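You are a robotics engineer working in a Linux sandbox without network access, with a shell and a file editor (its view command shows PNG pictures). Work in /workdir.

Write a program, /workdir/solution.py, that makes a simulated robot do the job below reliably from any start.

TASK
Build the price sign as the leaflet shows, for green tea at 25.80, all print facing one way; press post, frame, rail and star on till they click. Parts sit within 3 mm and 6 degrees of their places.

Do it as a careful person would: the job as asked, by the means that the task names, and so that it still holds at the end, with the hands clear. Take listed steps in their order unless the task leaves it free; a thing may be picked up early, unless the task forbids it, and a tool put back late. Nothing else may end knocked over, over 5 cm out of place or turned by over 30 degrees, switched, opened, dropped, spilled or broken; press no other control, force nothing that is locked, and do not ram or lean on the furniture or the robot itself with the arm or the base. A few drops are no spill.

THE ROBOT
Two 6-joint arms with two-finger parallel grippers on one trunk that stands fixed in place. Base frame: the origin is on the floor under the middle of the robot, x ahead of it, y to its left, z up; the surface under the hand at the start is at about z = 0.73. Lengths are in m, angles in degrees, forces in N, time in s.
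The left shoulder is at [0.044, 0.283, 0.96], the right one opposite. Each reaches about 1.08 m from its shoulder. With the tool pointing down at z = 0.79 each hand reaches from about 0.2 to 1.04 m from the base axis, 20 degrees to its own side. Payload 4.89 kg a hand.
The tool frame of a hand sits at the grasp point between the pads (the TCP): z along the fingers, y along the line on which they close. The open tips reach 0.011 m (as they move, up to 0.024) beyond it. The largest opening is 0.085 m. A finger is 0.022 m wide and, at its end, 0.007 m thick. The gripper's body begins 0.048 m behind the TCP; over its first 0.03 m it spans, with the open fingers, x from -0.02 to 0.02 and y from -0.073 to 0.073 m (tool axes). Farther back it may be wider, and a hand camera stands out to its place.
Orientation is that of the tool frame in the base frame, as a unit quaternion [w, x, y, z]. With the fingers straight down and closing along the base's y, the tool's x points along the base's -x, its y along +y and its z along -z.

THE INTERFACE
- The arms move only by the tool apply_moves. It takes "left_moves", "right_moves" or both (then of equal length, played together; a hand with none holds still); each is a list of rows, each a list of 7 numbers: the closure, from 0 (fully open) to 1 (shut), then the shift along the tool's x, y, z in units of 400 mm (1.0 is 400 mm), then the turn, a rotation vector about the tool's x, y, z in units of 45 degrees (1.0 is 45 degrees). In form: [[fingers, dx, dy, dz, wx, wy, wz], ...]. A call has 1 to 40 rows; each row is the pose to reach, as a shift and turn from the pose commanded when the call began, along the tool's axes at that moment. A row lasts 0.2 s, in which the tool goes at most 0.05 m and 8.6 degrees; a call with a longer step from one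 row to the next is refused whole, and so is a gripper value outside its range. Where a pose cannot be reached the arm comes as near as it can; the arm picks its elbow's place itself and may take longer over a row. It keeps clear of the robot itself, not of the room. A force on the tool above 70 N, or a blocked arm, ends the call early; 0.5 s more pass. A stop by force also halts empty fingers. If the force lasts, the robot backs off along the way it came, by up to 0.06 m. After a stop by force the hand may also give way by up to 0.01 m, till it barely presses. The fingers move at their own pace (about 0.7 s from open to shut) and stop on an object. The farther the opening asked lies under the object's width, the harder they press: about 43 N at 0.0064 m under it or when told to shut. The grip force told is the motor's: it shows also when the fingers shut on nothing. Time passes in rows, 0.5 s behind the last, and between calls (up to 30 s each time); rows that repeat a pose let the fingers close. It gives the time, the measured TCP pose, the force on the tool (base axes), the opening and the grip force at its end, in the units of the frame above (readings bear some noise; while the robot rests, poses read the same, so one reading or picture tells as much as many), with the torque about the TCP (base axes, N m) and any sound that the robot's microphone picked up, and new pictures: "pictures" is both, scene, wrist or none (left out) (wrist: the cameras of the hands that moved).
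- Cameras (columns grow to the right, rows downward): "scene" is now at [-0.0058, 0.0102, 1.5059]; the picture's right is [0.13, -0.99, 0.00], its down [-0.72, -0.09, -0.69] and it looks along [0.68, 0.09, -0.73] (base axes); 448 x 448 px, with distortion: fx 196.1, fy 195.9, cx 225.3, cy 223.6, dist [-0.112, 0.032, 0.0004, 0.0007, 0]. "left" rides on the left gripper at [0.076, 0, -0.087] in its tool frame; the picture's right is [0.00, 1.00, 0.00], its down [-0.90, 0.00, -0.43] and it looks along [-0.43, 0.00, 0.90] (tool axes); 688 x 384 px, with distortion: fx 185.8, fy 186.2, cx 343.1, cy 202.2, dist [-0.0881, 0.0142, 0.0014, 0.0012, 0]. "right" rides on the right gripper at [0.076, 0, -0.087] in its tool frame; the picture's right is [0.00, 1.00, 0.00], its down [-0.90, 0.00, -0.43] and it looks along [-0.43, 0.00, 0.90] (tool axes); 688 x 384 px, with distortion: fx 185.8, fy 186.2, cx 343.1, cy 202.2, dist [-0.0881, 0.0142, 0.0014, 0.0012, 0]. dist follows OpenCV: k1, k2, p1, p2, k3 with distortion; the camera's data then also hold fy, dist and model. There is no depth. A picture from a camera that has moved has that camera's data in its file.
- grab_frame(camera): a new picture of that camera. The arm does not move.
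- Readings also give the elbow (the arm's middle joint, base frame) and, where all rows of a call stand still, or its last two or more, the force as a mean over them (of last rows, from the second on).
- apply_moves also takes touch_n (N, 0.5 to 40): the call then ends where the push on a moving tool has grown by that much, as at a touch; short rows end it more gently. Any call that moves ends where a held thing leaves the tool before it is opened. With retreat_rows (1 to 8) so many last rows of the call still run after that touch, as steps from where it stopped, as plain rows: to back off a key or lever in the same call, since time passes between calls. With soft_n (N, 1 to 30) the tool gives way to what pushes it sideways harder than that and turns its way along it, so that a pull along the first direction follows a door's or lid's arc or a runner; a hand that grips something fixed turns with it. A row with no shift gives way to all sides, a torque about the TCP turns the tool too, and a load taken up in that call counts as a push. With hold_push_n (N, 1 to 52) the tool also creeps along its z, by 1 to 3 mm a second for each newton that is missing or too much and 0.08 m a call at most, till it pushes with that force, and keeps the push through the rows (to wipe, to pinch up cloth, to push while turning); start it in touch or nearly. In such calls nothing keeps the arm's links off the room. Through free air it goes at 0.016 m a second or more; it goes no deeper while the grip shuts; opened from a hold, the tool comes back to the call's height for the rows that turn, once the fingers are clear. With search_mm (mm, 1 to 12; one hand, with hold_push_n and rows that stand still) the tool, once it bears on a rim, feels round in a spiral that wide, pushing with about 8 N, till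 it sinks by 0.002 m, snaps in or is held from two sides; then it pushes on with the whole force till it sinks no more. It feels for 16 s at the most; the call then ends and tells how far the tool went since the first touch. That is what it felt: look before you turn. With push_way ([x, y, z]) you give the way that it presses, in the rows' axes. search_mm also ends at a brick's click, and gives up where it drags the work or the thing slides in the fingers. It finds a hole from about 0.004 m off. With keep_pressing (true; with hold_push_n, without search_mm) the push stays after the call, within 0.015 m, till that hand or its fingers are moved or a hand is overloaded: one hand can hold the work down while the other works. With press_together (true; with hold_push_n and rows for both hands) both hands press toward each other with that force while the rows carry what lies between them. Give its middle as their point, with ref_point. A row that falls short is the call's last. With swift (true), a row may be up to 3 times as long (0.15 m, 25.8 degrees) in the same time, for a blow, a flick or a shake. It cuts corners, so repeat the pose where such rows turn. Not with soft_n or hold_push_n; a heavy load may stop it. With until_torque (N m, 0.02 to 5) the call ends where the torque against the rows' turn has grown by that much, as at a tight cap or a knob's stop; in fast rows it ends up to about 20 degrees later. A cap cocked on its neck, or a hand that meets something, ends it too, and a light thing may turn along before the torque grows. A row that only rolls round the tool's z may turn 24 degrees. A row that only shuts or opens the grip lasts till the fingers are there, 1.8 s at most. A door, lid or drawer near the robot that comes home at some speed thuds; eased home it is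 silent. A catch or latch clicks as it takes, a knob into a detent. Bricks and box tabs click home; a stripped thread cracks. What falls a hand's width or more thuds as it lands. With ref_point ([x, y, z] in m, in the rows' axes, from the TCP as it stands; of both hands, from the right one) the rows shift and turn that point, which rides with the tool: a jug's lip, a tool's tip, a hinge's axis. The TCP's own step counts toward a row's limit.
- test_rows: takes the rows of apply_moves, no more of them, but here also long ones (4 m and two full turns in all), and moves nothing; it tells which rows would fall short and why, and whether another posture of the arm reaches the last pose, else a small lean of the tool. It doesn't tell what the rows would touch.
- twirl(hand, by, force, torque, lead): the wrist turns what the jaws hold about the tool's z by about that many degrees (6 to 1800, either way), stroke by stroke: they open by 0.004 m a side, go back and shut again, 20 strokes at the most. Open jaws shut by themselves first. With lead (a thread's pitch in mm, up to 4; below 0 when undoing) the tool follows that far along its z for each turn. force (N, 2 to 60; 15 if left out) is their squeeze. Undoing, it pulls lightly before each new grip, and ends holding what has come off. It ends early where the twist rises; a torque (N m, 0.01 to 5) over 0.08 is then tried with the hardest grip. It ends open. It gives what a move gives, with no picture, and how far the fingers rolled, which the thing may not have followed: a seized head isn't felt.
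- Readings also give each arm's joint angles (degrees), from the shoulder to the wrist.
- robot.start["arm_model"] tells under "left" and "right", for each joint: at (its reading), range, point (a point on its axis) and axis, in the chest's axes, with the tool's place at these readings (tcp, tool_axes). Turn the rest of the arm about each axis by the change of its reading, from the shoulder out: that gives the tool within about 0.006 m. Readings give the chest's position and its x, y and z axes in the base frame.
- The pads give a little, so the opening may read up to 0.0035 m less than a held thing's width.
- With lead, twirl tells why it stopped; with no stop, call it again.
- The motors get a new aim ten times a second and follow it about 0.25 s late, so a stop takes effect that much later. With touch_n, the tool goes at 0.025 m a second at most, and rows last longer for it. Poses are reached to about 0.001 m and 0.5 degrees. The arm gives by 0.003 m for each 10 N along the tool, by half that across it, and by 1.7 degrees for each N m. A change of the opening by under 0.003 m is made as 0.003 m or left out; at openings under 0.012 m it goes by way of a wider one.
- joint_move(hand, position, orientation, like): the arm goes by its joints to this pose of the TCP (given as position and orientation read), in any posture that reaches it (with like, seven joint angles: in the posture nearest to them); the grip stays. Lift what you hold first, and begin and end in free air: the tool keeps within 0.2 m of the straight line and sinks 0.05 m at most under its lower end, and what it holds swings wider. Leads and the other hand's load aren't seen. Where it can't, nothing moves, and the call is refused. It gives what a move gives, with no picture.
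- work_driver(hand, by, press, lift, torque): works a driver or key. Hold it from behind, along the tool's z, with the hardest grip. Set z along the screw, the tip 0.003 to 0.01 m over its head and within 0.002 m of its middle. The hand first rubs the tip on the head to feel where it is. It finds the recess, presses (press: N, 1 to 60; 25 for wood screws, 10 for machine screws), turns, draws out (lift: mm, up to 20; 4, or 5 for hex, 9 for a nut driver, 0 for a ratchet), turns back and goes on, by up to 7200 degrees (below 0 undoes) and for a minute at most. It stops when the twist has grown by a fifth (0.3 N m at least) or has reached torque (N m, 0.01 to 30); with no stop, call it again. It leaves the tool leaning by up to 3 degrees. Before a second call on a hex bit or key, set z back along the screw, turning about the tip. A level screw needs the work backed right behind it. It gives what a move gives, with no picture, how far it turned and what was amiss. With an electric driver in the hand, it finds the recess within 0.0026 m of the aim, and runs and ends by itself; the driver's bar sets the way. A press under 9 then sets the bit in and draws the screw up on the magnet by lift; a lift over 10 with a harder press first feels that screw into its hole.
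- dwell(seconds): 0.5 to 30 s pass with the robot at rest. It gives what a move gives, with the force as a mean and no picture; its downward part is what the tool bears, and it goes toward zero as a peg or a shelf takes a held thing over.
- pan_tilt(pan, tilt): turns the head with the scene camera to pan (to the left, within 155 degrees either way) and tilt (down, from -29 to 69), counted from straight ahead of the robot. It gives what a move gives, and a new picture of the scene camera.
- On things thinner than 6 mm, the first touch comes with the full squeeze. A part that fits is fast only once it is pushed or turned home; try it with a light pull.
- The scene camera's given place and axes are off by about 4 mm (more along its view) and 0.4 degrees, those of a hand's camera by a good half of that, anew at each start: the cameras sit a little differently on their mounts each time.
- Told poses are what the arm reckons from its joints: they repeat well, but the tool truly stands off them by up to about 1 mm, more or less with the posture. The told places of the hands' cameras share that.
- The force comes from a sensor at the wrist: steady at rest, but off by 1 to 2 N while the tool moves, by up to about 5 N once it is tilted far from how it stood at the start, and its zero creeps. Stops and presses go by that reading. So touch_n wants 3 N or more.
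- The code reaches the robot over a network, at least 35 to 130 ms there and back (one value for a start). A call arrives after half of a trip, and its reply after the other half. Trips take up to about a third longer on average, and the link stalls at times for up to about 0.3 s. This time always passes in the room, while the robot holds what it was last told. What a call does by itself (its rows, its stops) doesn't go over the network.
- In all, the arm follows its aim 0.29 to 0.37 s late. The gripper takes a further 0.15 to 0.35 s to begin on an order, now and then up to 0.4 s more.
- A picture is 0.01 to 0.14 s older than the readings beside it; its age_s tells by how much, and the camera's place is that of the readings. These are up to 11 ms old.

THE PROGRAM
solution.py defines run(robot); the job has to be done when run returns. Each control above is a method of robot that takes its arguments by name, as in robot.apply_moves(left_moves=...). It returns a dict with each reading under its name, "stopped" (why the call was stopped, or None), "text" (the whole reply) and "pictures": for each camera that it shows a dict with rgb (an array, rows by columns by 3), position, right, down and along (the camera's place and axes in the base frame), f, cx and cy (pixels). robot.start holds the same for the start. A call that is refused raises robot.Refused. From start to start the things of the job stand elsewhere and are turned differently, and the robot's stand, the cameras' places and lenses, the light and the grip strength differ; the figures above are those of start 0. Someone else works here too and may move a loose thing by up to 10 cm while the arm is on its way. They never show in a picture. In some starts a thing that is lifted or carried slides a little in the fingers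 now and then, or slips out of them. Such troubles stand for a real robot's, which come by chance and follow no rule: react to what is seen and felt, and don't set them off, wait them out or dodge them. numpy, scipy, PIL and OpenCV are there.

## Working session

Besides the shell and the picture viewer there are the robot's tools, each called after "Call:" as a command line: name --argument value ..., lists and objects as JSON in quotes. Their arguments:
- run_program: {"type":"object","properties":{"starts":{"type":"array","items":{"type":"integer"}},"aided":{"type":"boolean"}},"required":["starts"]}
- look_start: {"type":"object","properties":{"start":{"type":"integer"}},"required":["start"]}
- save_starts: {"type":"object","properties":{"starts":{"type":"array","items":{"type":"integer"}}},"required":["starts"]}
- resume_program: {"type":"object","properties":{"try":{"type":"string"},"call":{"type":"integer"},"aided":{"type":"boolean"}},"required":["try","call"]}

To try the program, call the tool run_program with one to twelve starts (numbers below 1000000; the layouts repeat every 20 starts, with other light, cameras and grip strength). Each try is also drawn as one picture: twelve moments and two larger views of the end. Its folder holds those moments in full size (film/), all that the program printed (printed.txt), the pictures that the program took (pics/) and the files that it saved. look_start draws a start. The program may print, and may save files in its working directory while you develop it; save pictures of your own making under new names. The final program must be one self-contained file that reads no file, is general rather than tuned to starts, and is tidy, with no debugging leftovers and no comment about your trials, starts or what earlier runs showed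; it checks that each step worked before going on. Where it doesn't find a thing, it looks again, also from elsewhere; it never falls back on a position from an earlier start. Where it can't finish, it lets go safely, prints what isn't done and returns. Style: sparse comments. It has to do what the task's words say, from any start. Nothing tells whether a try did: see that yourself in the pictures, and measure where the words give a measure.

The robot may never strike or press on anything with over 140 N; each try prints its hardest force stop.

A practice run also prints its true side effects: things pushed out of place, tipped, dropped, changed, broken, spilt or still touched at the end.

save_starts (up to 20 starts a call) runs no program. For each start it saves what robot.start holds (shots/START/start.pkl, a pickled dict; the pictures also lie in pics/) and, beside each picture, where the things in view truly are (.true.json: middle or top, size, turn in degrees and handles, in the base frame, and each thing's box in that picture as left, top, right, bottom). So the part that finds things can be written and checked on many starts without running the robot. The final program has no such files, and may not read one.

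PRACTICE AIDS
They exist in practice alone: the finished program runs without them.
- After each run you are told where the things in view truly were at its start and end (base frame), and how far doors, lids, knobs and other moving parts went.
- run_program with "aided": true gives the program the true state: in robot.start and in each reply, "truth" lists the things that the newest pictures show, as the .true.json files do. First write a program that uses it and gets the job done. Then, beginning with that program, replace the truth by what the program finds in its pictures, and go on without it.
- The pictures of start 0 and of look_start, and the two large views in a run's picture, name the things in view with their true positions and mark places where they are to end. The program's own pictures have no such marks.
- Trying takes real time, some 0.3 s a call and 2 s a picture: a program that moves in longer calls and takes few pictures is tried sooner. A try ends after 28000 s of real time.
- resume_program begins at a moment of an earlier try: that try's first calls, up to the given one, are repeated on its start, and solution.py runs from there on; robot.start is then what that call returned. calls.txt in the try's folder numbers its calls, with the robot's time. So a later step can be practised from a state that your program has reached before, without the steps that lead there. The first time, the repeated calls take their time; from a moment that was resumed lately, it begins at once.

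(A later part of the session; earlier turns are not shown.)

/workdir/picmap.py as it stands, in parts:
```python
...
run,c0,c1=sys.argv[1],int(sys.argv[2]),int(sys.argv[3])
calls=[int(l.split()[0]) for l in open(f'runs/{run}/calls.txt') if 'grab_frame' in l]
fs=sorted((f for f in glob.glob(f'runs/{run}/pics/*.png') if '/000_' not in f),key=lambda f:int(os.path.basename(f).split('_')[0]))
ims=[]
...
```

```bash
cd /workdir && cp solution.py solution_037.py && cat fronts.py && python3 fronts.py 037; cat runs/037*/printed.txt; ls runs/037_start120 runs/037_start120/film
```

```text
import sys,glob,cv2,numpy as np,os
# the last left-hand picture of each try, cropped
ims=[]
for d in sorted(glob.glob('runs/%s_start*'%sys.argv[1])):
    fs=sorted(glob.glob(d+'/pics/*_left.png'),key=lambda f:int(os.path.basename(f).split('_')[0]))
    im=cv2.imread(fs[-1])[20:330,150:610]
    im=(255*(im/255.)**0.7).astype(np.uint8)
    cv2.putText(im,d.split('start')[1],(4,18),0,0.6,(0,255,255),2); ims.append(im)
while len(ims)%4: ims.append(np.zeros_like(ims[0]))
cv2.imwrite('v/a.png',np.vstack([np.hstack(ims[i:i+4]) for i in range(0,len(ims),4)]))
runs/037_start120:
calls.txt
film
film.png
pics
printed.txt
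solution.py

runs/037_start120/film:
00_0s.png
01_22s.png
02_87s.png
03_120s.png
04_153s.png
05_199s.png
06_275s.png
07_346s.png
08_429s.png
09_540s.png
10_742s.png
11_865s.png
```

View /workdir/v/a.png

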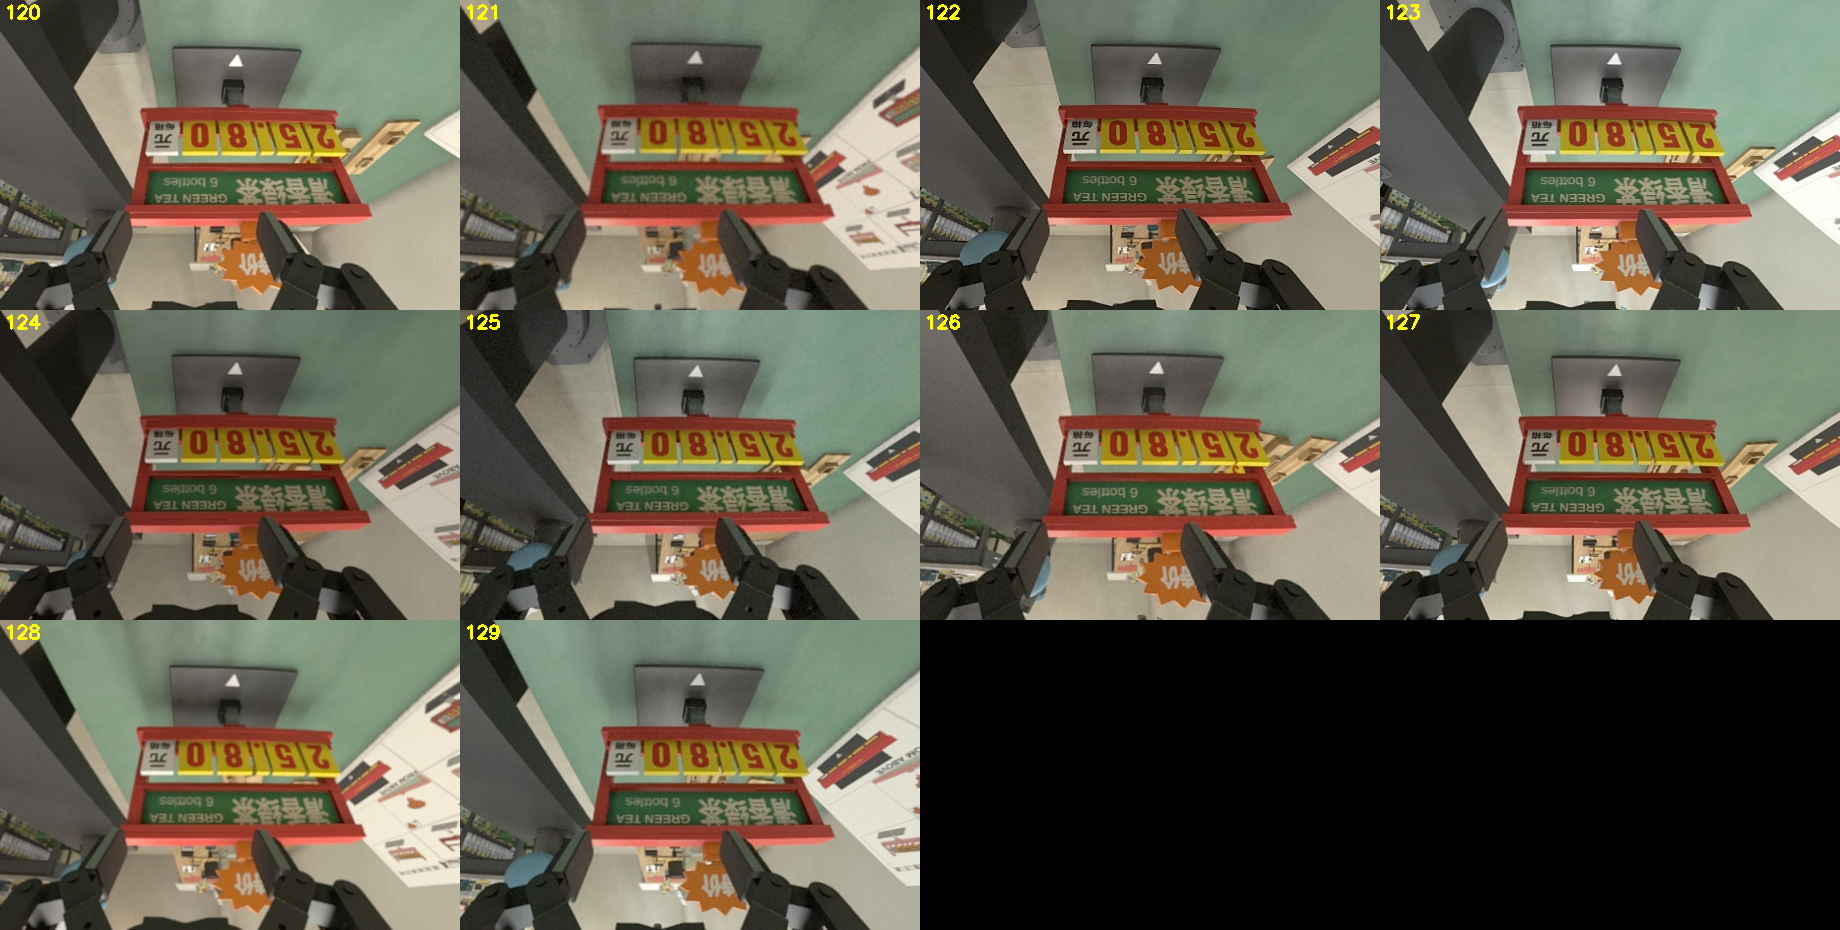

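```bash
cd /workdir && cat > seq.py <<'E'
# seq.py run : where a try's sequence of pictures departs from the shortest try's; montage of those pictures
import sys,glob,os,difflib,cv2,numpy as np
def seq(d):
    calls=[int(l.split()[0]) for l in open(d+'/calls.txt') if 'grab_frame' in l]
    fs=sorted((f for f in glob.glob(d+'/pics/*.png') if '/000_' not in f),key=lambda f:int(os.path.basename(f).split('_')[0]))
    return calls,fs
for d in sorted(glob.glob('runs/%s_start*'%sys.argv[1])):
    calls,fs=seq(d); s=''
    for k,(c,f) in enumerate(zip(calls,fs)):
        gap=c-calls[k-1] if k else 0
        s+=(' ' if gap>6 else '')+('[%d]'%c if gap>6 else '')+f.split('_')[-1][0].upper()*(gap>1)+f.split('_')[-1][0]*(gap<=1)
    print(d[-3:],s)
E
python3 seq.py 037
```

```text
120 sLLLRRRLL [34]LLLLRRRRRRLL [70]LLRRLL [90]LrLr [103]RLL [116]LrLr [132]RRR [146]RlRl [158]LRR [174]RRRRRRR [194]LrRlL [213]LrR [229]LLRRRRR [252]RlL [265]LrLr [277]RRR [292]RlRl [304]LRR [317]RlRl [329]LRR [342]RlRl [354]LRR [367]RlRl [379]LLL [393]LrLr [405]RLL [418]LrLr [433]RRR [447]RlRl [460]LLL
121 sLLLRRRLL [34]LLLLRRRRRRRR [70]RlL [84]LrLr [98]RLL [111]LrLr [125]RRR [139]RlRl [151]LRR [164]RlRl [176]LRR [189]RlRl [201]LRR [214]RlRl [226]LRR [239]RlRl [251]LRR [264]RlRl [276]LLL [290]LrLr [302]RLL [315]LrLr [327]RRR [341]RlRl [353]LLL
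122 sLLLRRRRR [34]LLLLRRRRRRLR [72]RlL [86]LrLr [100]RLL [113]LrLr [127]RRR [141]RlRl [153]LRR [166]RlRl [178]LRR [191]RlRl [203]LRR [216]RlRlLRR [240]RlRl [252]LRR [265]RlRl [277]LLL [291]LrLr [303]RLL [316]LrLr [329]RRR [343]RlRl [355]LLL
123 sLLLRRRLL [34]LLLLRRRRRRLL [68]LrLr [81]RLL [94]LrLr [110]RRR [124]RlRl [136]LRR [149]RlRl [161]LRR [174]RlRl [186]LLL [200]LrLrLrLr [220]RLL [237]LRRRLRL [265]RlLrR [285]RlRl [297]LLL [312]LrLr [324]RLL [337]LrLr [349]RLL [362]LrLrLrLrLr [387]Lr [397]Lr [407]LrLr [420]Lr [430]LrLr [452]LLLLLLL [472]LrLr [486]RRR [500]RlRl [513]LLL
124 sLLLRRRLL [34]LLLLRRRRRRRR [70]RlL [84]LrLr [98]RLL [112]LrLr [127]RRR [142]RlRl [154]LRR [167]RlRl [179]LRR [192]RlRl [204]LRR [217]RlRl [229]LRR [242]RlRl [254]LRR [267]RlRl [279]LLL [293]LrLr [305]RLL [318]LrLr [331]RRR [345]RlRl [357]LLL
125 sLLLRRRLL [35]LLLLRRRRRRRR [70]RRRRRR [88]RlRl [102]LLL [116]LrLr [130]RRR [144]RlRl [156]LRR [169]RlRl [181]LRR [194]RlRl [206]LRR [219]RlRl [231]LRR [244]RlRl [256]LRR [269]RlRl [281]LLL [295]LrLr [308]Lr [316]RLL [329]LrLr [343]RRR [357]RlRl [370]LLL
126 sLLLRRRLL [34]LLLLRRRRLLRRLLLLLLLLLL [100]LLLLRRRRRRLL [135]LrLrLrLr [156]R [165]LL [175]LrLr [189]RRR [203]RlRl [215]LRR [228]RlRl [240]LRR [253]RlRl [265]LRR [278]RlRlLRR [301]RlRl [313]LRR [326]RlRl [338]LLL [352]LrLr [364]RLL [381]LLLLLL [400]LrLr [415]RRR [429]RlRl [441]LLL
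127 sLLLRRRLL [34]LLLLRRRRRRRR [69]RlRlRl [86]Rl [96]LLL [109]LrLr [125]RRR [139]RlRl [151]LRR [164]RlRl [176]LRR [189]RlRl [201]LRR [214]RlRl [226]LRR [239]RlRl [251]LRR [264]RlRl [276]LLL [290]LrLr [302]RLL [315]LrLrLr [332]RRR [346]RlRl [358]LLL
128 sLLLRRRLLLLLRLLL [53]LLLLRRRRRRLL [90]LrR [104]RlRl [118]L [128]LL [139]LrLr [154]RRR [168]RlRl [180]LRR [193]RlRl [205]LRR [218]RlRl [230]LRR [243]RlRl [255]LRR [268]RlRl [280]LRR [293]RlRl [305]LLL [319]LrLr [331]RLL [344]LrLrLr [362]RRR [376]RlRl [388]LLL
129 sLLLRRRLL [34]LLLLRRRRRRLL [71]LrR [85]RlRl [99]LLL [113]LrLr [126]Lr [137]RRR [151]RlRl [163]LRR [176]RlRl [188]LRR [201]RlRlRl [217]LRR [230]RlRl [242]LRR [255]RlRl [267]LRR [280]RlRl [292]LLL [306]LrLr [318]RLL [331]LrLr [345]RRR [359]RlRl [371]LLL
```

```bash
cd /workdir && cat > pm2.py <<'E'
# pm2.py run:c0-c1 ... : small montage
import sys,glob,os,cv2,numpy as np
ims=[]
for a in sys.argv[1:]:
    run,r=a.split(':'); c0,c1=map(int,r.split('-'))
    calls=[int(l.split()[0]) for l in open(f'runs/{run}/calls.txt') if 'grab_frame' in l]
    fs=sorted((f for f in glob.glob(f'runs/{run}/pics/*.png') if '/000_' not in f),key=lambda f:int(os.path.basename(f).split('_')[0]))
    for c,f in zip(calls,fs):
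        if c0<=c<=c1:
            im=cv2.imread(f)[0:330,144:544]; im=cv2.resize((255*(im/255.)**0.7).astype(np.uint8),(250,206),interpolation=cv2.INTER_AREA)
            cv2.putText(im,'%s %d %s'%(run[-3:],c,f.split('_')[-1][0]),(4,14),0,0.5,(0,255,255),2); ims.append(im)
N=8
while len(ims)%N: ims.append(np.zeros_like(ims[0]))
cv2.imwrite('v/a.png',np.vstack([np.hstack(ims[i:i+N]) for i in range(0,len(ims),N)])); print(len(ims))
E
python3 pm2.py 037_start120:158-262 037_start123:192-270
```

```text
56
```

View /workdir/v/a.png

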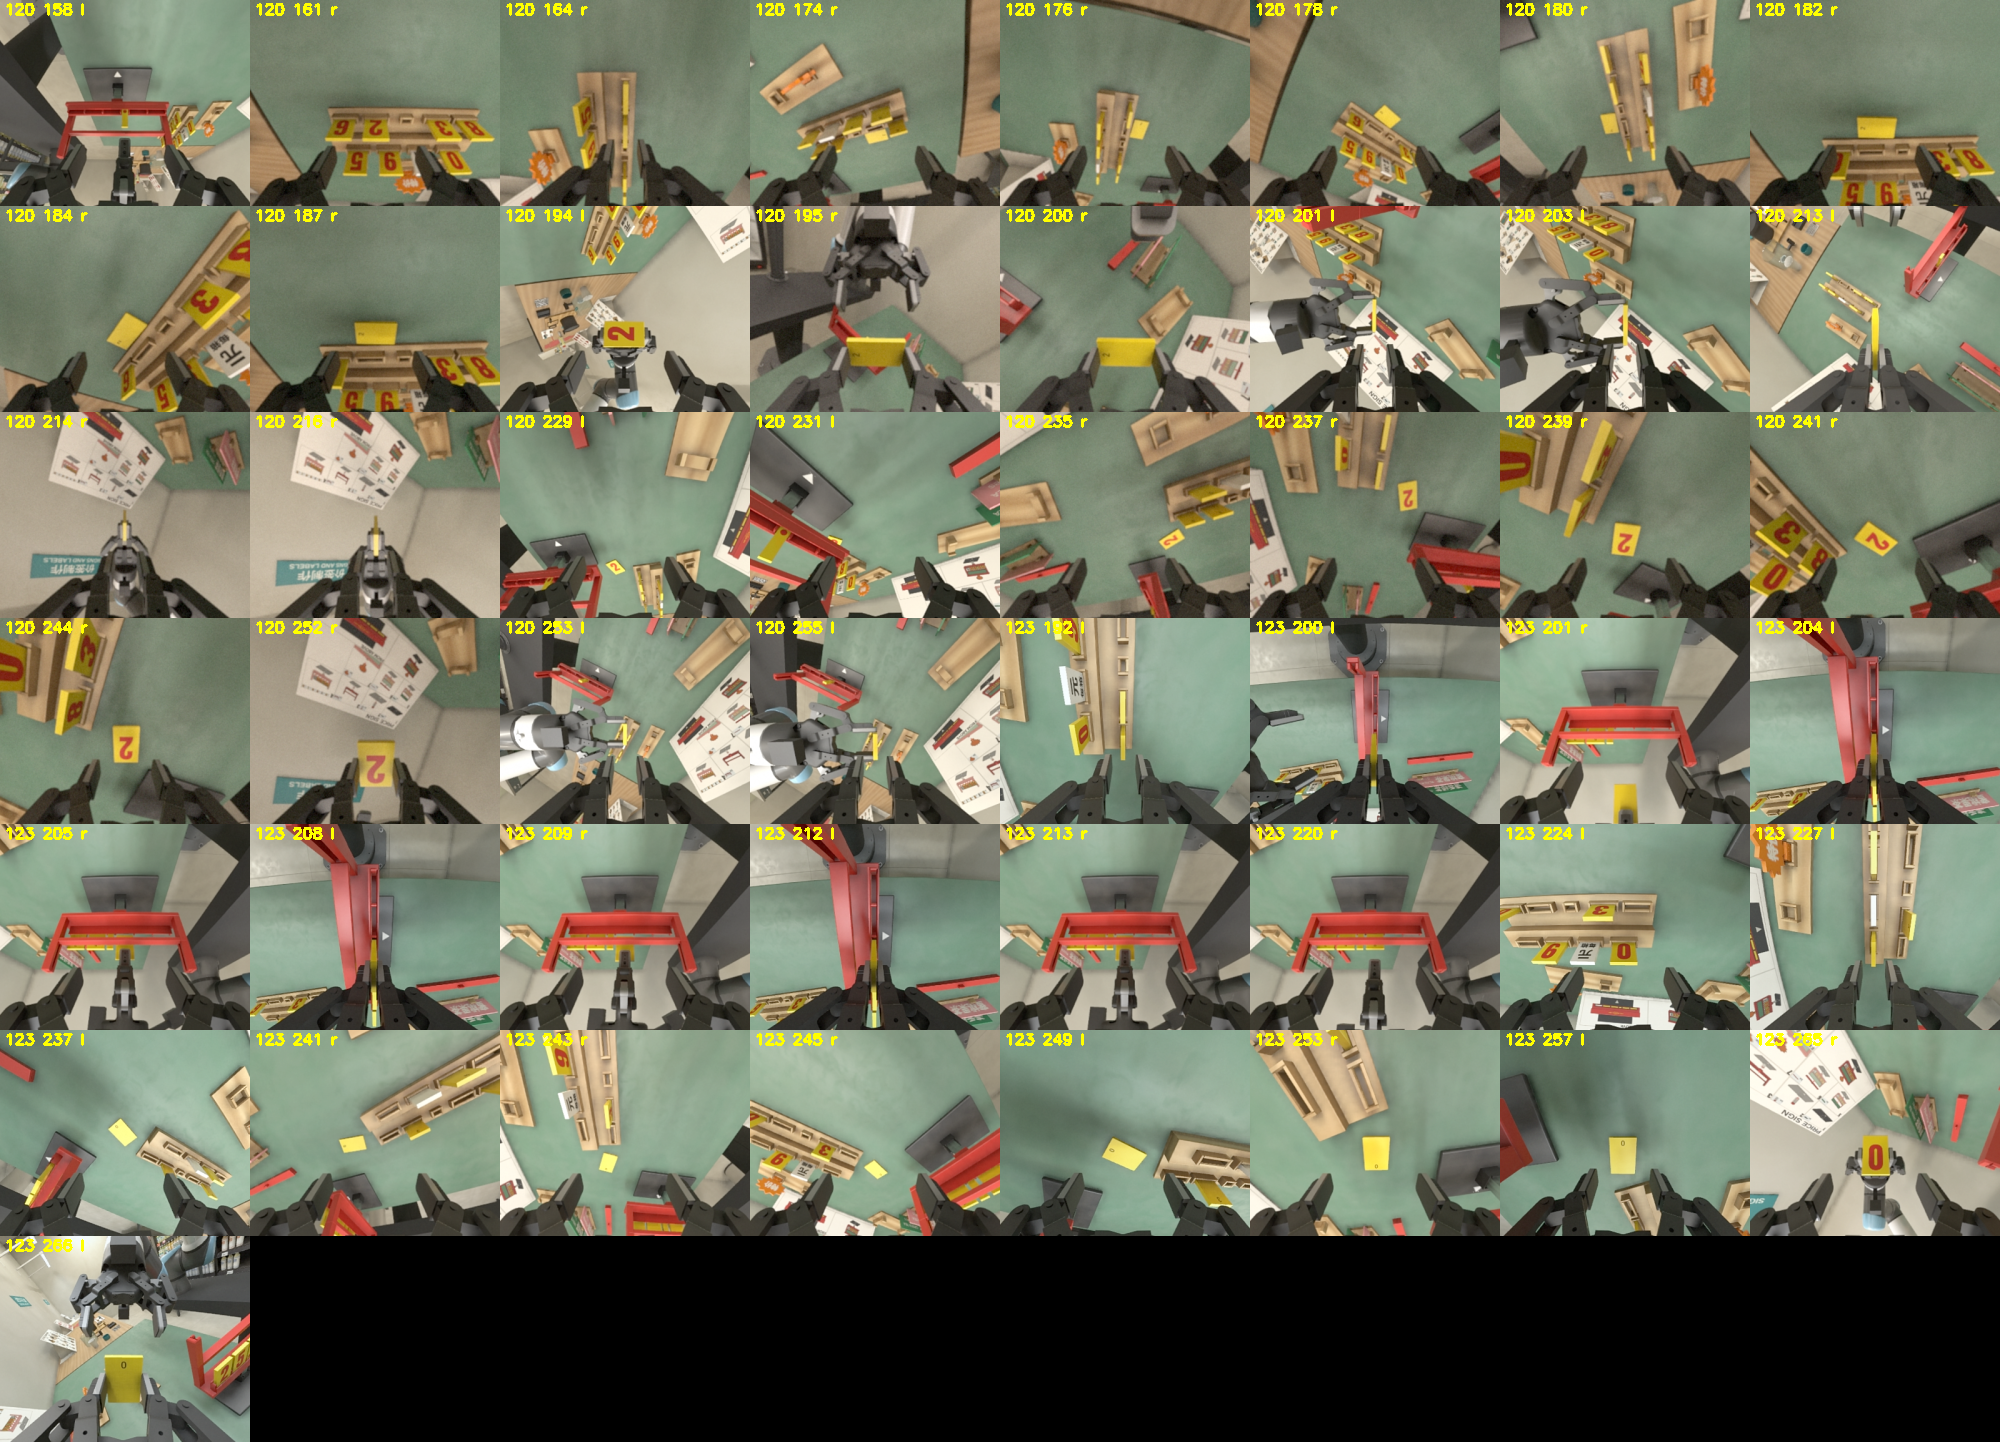

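```bash
cd /workdir && cmp solution.py solution_037.py && wc -l solution.py && cat pm2.py | head -60 && ls
```

```text
2105 solution.py
# pm2.py run:c0-c1 ... : small montage
import sys,glob,os,cv2,numpy as np
ims=[]
for a in sys.argv[1:]:
    run,r=a.split(':'); c0,c1=map(int,r.split('-'))
    calls=[int(l.split()[0]) for l in open(f'runs/{run}/calls.txt') if 'grab_frame' in l]
    fs=sorted((f for f in glob.glob(f'runs/{run}/pics/*.png') if '/000_' not in f),key=lambda f:int(os.path.basename(f).split('_')[0]))
    for c,f in zip(calls,fs):
        if c0<=c<=c1:
            im=cv2.imread(f)[0:330,144:544]; im=cv2.resize((255*(im/255.)**0.7).astype(np.uint8),(250,206),interpolation=cv2.INTER_AREA)
            cv2.putText(im,'%s %d %s'%(run[-3:],c,f.split('_')[-1][0]),(4,14),0,0.5,(0,255,255),2); ims.append(im)
N=8
while len(ims)%N: ims.append(np.zeros_like(ims[0]))
cv2.imwrite('v/a.png',np.vstack([np.hstack(ims[i:i+N]) for i in range(0,len(ims),N)])); print(len(ims))
__pycache__
build.sh
cl17.npy
dbg.py
dev.py
drops.pkl
drops.py
ed.py
fr.pkl
fronts.py
geo.py
lg.sh
lib0.py
lost.py
mkstate.py
mont.py
picmap.py
pics
pm2.py
posts.py
probe.py
pv.py
r7.sh
replay.py
runs
seg.sh
seq.py
shots
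showplan.py
sm.sh
solution.py
solution_034.py
solution_037.py
src
src_021
src_022
src_023
src_025
src_026
src_027
src_ctx5
src_ctx7
src_final
src_final2
src_final3
src_t
st.pkl
start0
t1.py
t10.py
t11.py
t12.py
t13.py
t14.py
t15.py
t16.py
t17.py
t18.py
t19.py
t2.py
t20.py
t21.py
t22.py
t23.py
t24.py
t25.py
t26.py
t27.py
t28.py
t29.py
t3.py
t30.py
t31.py
t32.py
t33.py
t4.py
t5.py
t6.py
t7.py
t8.py
t9.py
tab.py
v
view.py
```

```bash
cd /workdir && ls runs | tail -12 && sed -n 345,475p runs/037_start123/calls.txt | cut -c1-150
```

```text
035_start76
036_start76
037_start120
037_start121
037_start122
037_start123
037_start124
037_start125
037_start126
037_start127
037_start128
037_start129
345 613.8 s apply_moves
346 619.2 s apply_moves
347 620.5 s apply_moves
348 621.9 s apply_moves
349 622.0 s grab_frame
350 623.9 s apply_moves
351 626.7 s apply_moves
352 626.7 s grab_frame
353 628.3 s apply_moves
354 632.0 s apply_moves
355 632.1 s grab_frame
356 633.0 s apply_moves
357 635.4 s apply_moves
358 636.9 s apply_moves
359 638.4 s apply_moves
360 644.3 s apply_moves
361 645.1 s apply_moves
362 645.2 s grab_frame
363 645.3 s grab_frame
364 647.9 s apply_moves
365 648.8 s apply_moves
366 648.9 s grab_frame
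367 648.9 s grab_frame
368 651.1 s apply_moves
369 651.9 s apply_moves
370 652.0 s grab_frame
371 652.0 s grab_frame
372 654.3 s apply_moves
373 656.2 s apply_moves
374 656.2 s grab_frame
375 656.3 s grab_frame
376 658.9 s apply_moves
377 659.7 s apply_moves
378 659.7 s grab_frame
379 659.8 s grab_frame
380 662.0 s apply_moves
381 662.9 s apply_moves
382 663.7 s apply_moves
383 666.3 s apply_moves
384 667.3 s apply_moves
385 668.9 s apply_moves
386 669.8 s apply_moves
387 669.8 s grab_frame
388 669.9 s grab_frame
389 672.1 s apply_moves
390 672.9 s apply_moves
391 673.8 s apply_moves
392 676.1 s apply_moves
393 693.3 s apply_moves
394 694.4 s apply_moves
395 696.0 s apply_moves
396 696.8 s apply_moves
397 696.9 s grab_frame
398 696.9 s grab_frame
399 699.1 s apply_moves
400 699.9 s apply_moves
401 700.8 s apply_moves
402 703.2 s apply_moves
403 720.4 s apply_moves
404 721.5 s apply_moves
405 722.4 s apply_moves
406 725.1 s apply_moves
407 725.1 s grab_frame
408 725.2 s grab_frame
409 727.7 s apply_moves
410 728.6 s apply_moves
411 728.6 s grab_frame
412 728.7 s grab_frame
413 730.7 s apply_moves
414 731.6 s apply_moves
415 732.4 s apply_moves
416 734.8 s apply_moves
417 735.9 s apply_moves
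418 737.5 s apply_moves
419 738.3 s apply_moves
420 738.4 s grab_frame
421 738.5 s grab_frame
422 740.6 s apply_moves
423 741.4 s apply_moves
424 742.3 s apply_moves
425 744.5 s apply_moves
426 761.9 s apply_moves
427 763.0 s apply_moves
428 764.6 s apply_moves
429 765.4 s apply_moves
430 765.5 s grab_frame
431 765.5 s grab_frame
432 767.7 s apply_moves
433 768.5 s apply_moves
434 768.5 s grab_frame
435 768.6 s grab_frame
436 770.7 s apply_moves
437 771.5 s apply_moves
438 772.4 s apply_moves
439 775.1 s apply_moves
440 792.4 s apply_moves
441 793.4 s apply_moves
442 817.0 s apply_moves
443 818.4 s apply_moves
444 819.5 s apply_moves
445 821.8 s apply_moves
446 823.0 s apply_moves
447 824.4 s apply_moves
448 825.9 s apply_moves
449 831.8 s apply_moves
450 837.7 s apply_moves
451 839.4 s apply_moves
452 839.4 s grab_frame
453 842.0 s apply_moves
454 842.0 s grab_frame
455 844.8 s apply_moves
456 844.8 s grab_frame
457 850.7 s apply_moves
458 850.7 s grab_frame
459 859.5 s apply_moves
460 859.5 s grab_frame
461 862.5 s apply_moves
462 862.5 s grab_frame
463 864.7 s apply_moves
464 867.0 s apply_moves
465 867.1 s grab_frame
466 868.0 s apply_moves
467 870.4 s apply_moves
468 872.5 s apply_moves
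469 873.9 s apply_moves
470 879.4 s apply_moves
471 882.4 s apply_moves
472 882.5 s grab_frame
473 882.5 s grab_frame
474 884.1 s apply_moves
475 884.9 s apply_moves
```

```bash
cd /workdir && python3 pm2.py 037_start123:345-475
```

```text
40
```

View /workdir/v/a.png

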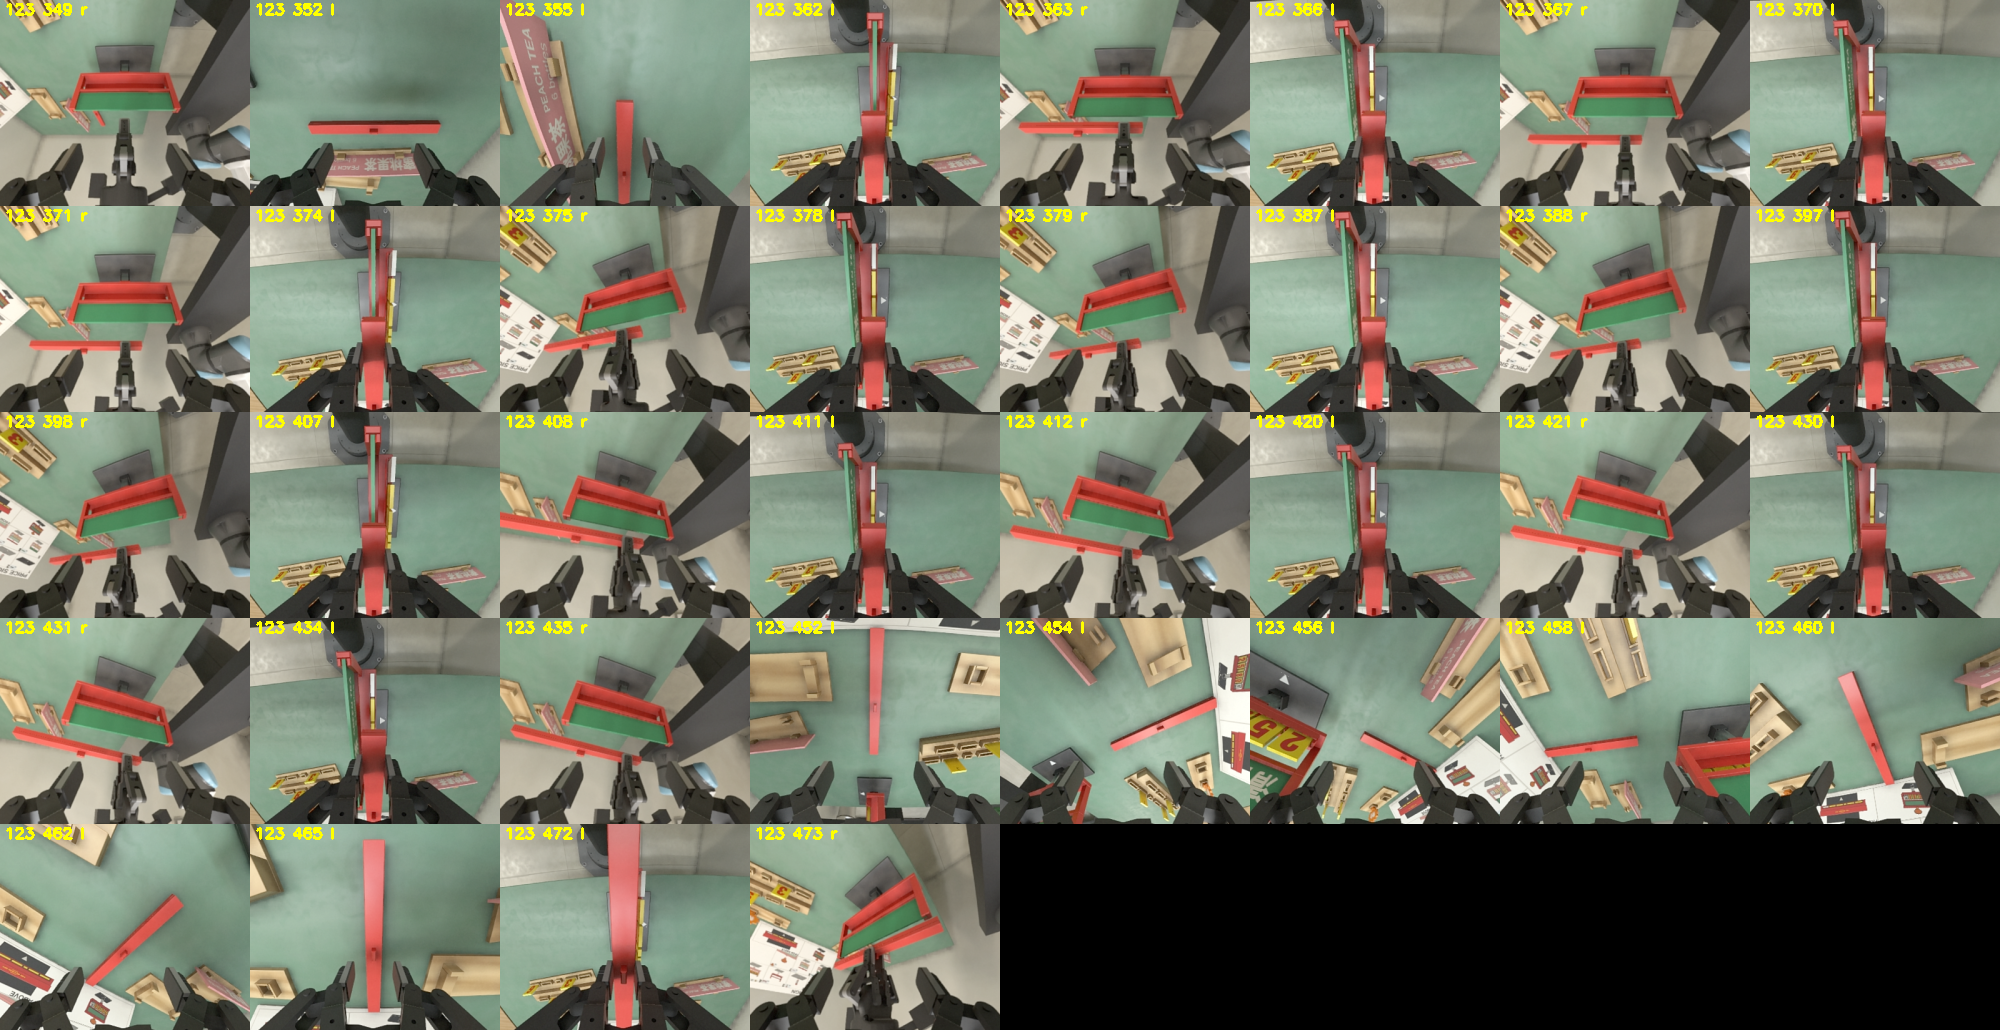

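```bash
cd /workdir && grep -n "^def \|^class \|    def " src/g_job.py && cat build.sh && cat sm.sh
```

```text
5:class Grip:
9:    def __init__(self, tips, width, tilt=0, flip=0, cost=0.0, axes=np.eye(4), roll=0):
16:def make_grips():
19:    def family(tips, width, tilts=(0, 12, -12, 24, -24), cost=0.0, **more):
37:def pinches(name, down=None):
59:def fingers_fit(name, grip, width):
67:def room_between(first, width, second):
77:class Step:
81:    def __init__(self, name, guides, place, depth, clicks=False, turns=(0,), aside=0):
86:def make_steps():
101:class Handler(Bench):
104:    def opening(self, hand, name, grip):
119:    def delivers(self, hand, name, grip, width, targets, rise):
125:    def final_grips(self, hand, name, targets, rise):
128:    def effort(self, hand, T, grip):
134:    def plan(self, name, targets, rise):
144:    def plan_any(self, name, targets, rise):
159:    def close_up(self, name, hand, again):
192:    def pinch(self, name, hand, grip, width):
207:    def pushes(self, name):
224:    def nudge(self, name):
239:    def pick_up(self, name, targets, rise, again):
262:    def let_go(self, hand):
269:    def set_down(self, hand, target):
277:    def open_spots(self):
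288:    def put_away(self, hand, targets=()):
303:    def meet(self, hand, partners, width):
330:    def measure(self, hand, views):
344:    def show_print(self, hand, again):
363:    def hand_over(self, hand, targets, rise):
390:    def fetch(self, name, targets, rise, again):
404:class Job(Handler):
407:    def site(self):
416:    def set_foot(self, again):
427:    def find_sign(self):
440:    def witness(self, hand, target, beside, again):
451:    def aligner(self, step, hand):
465:        def align():
495:    def clicked(self):
498:    def push(self, hand, force, **options):
501:    def press_home(self, hand, forces):
508:    def insert(self, step, hand, again):
552:    def press_on_top(self, name):
565:    def shows(self, name, view):
571:    def seats(self, name):
574:    def mount_part(self, step, again):
592:    def persist(self, name, action):
611:    def sort_tiles(self, again):
615:    def prepare(self):
620:    def build(self):
627:    def inspect(self):
647:    def clear_hands(self):
#!/bin/bash
# build.sh final | build.sh [state.pkl]
cd /workdir
cat src/[a-z]_*.py > solution.py
[ "$1" = final ] && sed -i '/# dev$/d' solution.py && exit
python3 - "$1" >> solution.py <<'P'
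import sys,zlib,base64,pickle
f=sys.argv[1]
print('\nRESUME=%r'%(base64.b64encode(zlib.compress(open(f,'rb').read())).decode() if f else ''))
import os
print('FORCE=%r'%os.environ.get('FORCE','').split())
print('DROPS=%r; SEED=%s; GOON=%r'%(os.environ.get('DROPS','').split(),os.environ.get('SEED',0),bool(os.environ.get('DROPS'))))
if f: print('call',pickle.load(open(f,'rb'))[0],file=sys.stderr)
P
cat dbg.py >> solution.py
#!/bin/bash
# sm.sh runprefix : one-line-per-event summary of the recoveries
for d in /workdir/runs/$1*; do echo "## $(basename $d)"; grep -E "DELIBERATE|left the tool|GAVE|TROUBLE in (mount_part|set_foot|sort_tiles|find_again|find_sign|put_away|pinch)|handed|put away|pressed on|Traceback|Error|REFUSED|^\[[0-9]+\] search [^ ]+ off" $d/log.txt | grep -v "has left the" | sed -E 's/DELIBERATE DROP ([^ ]+).*/DROP \1/; s/ +reply.*left the tool.*/ SLIP/; s/TROUBLE in [a-z_]+ //; s/handed over to.*/ho/; s/ off goal.*//' | cut -c1-110 | tr '\n' ';' | cut -c1-${2:-1500}; echo; done
```

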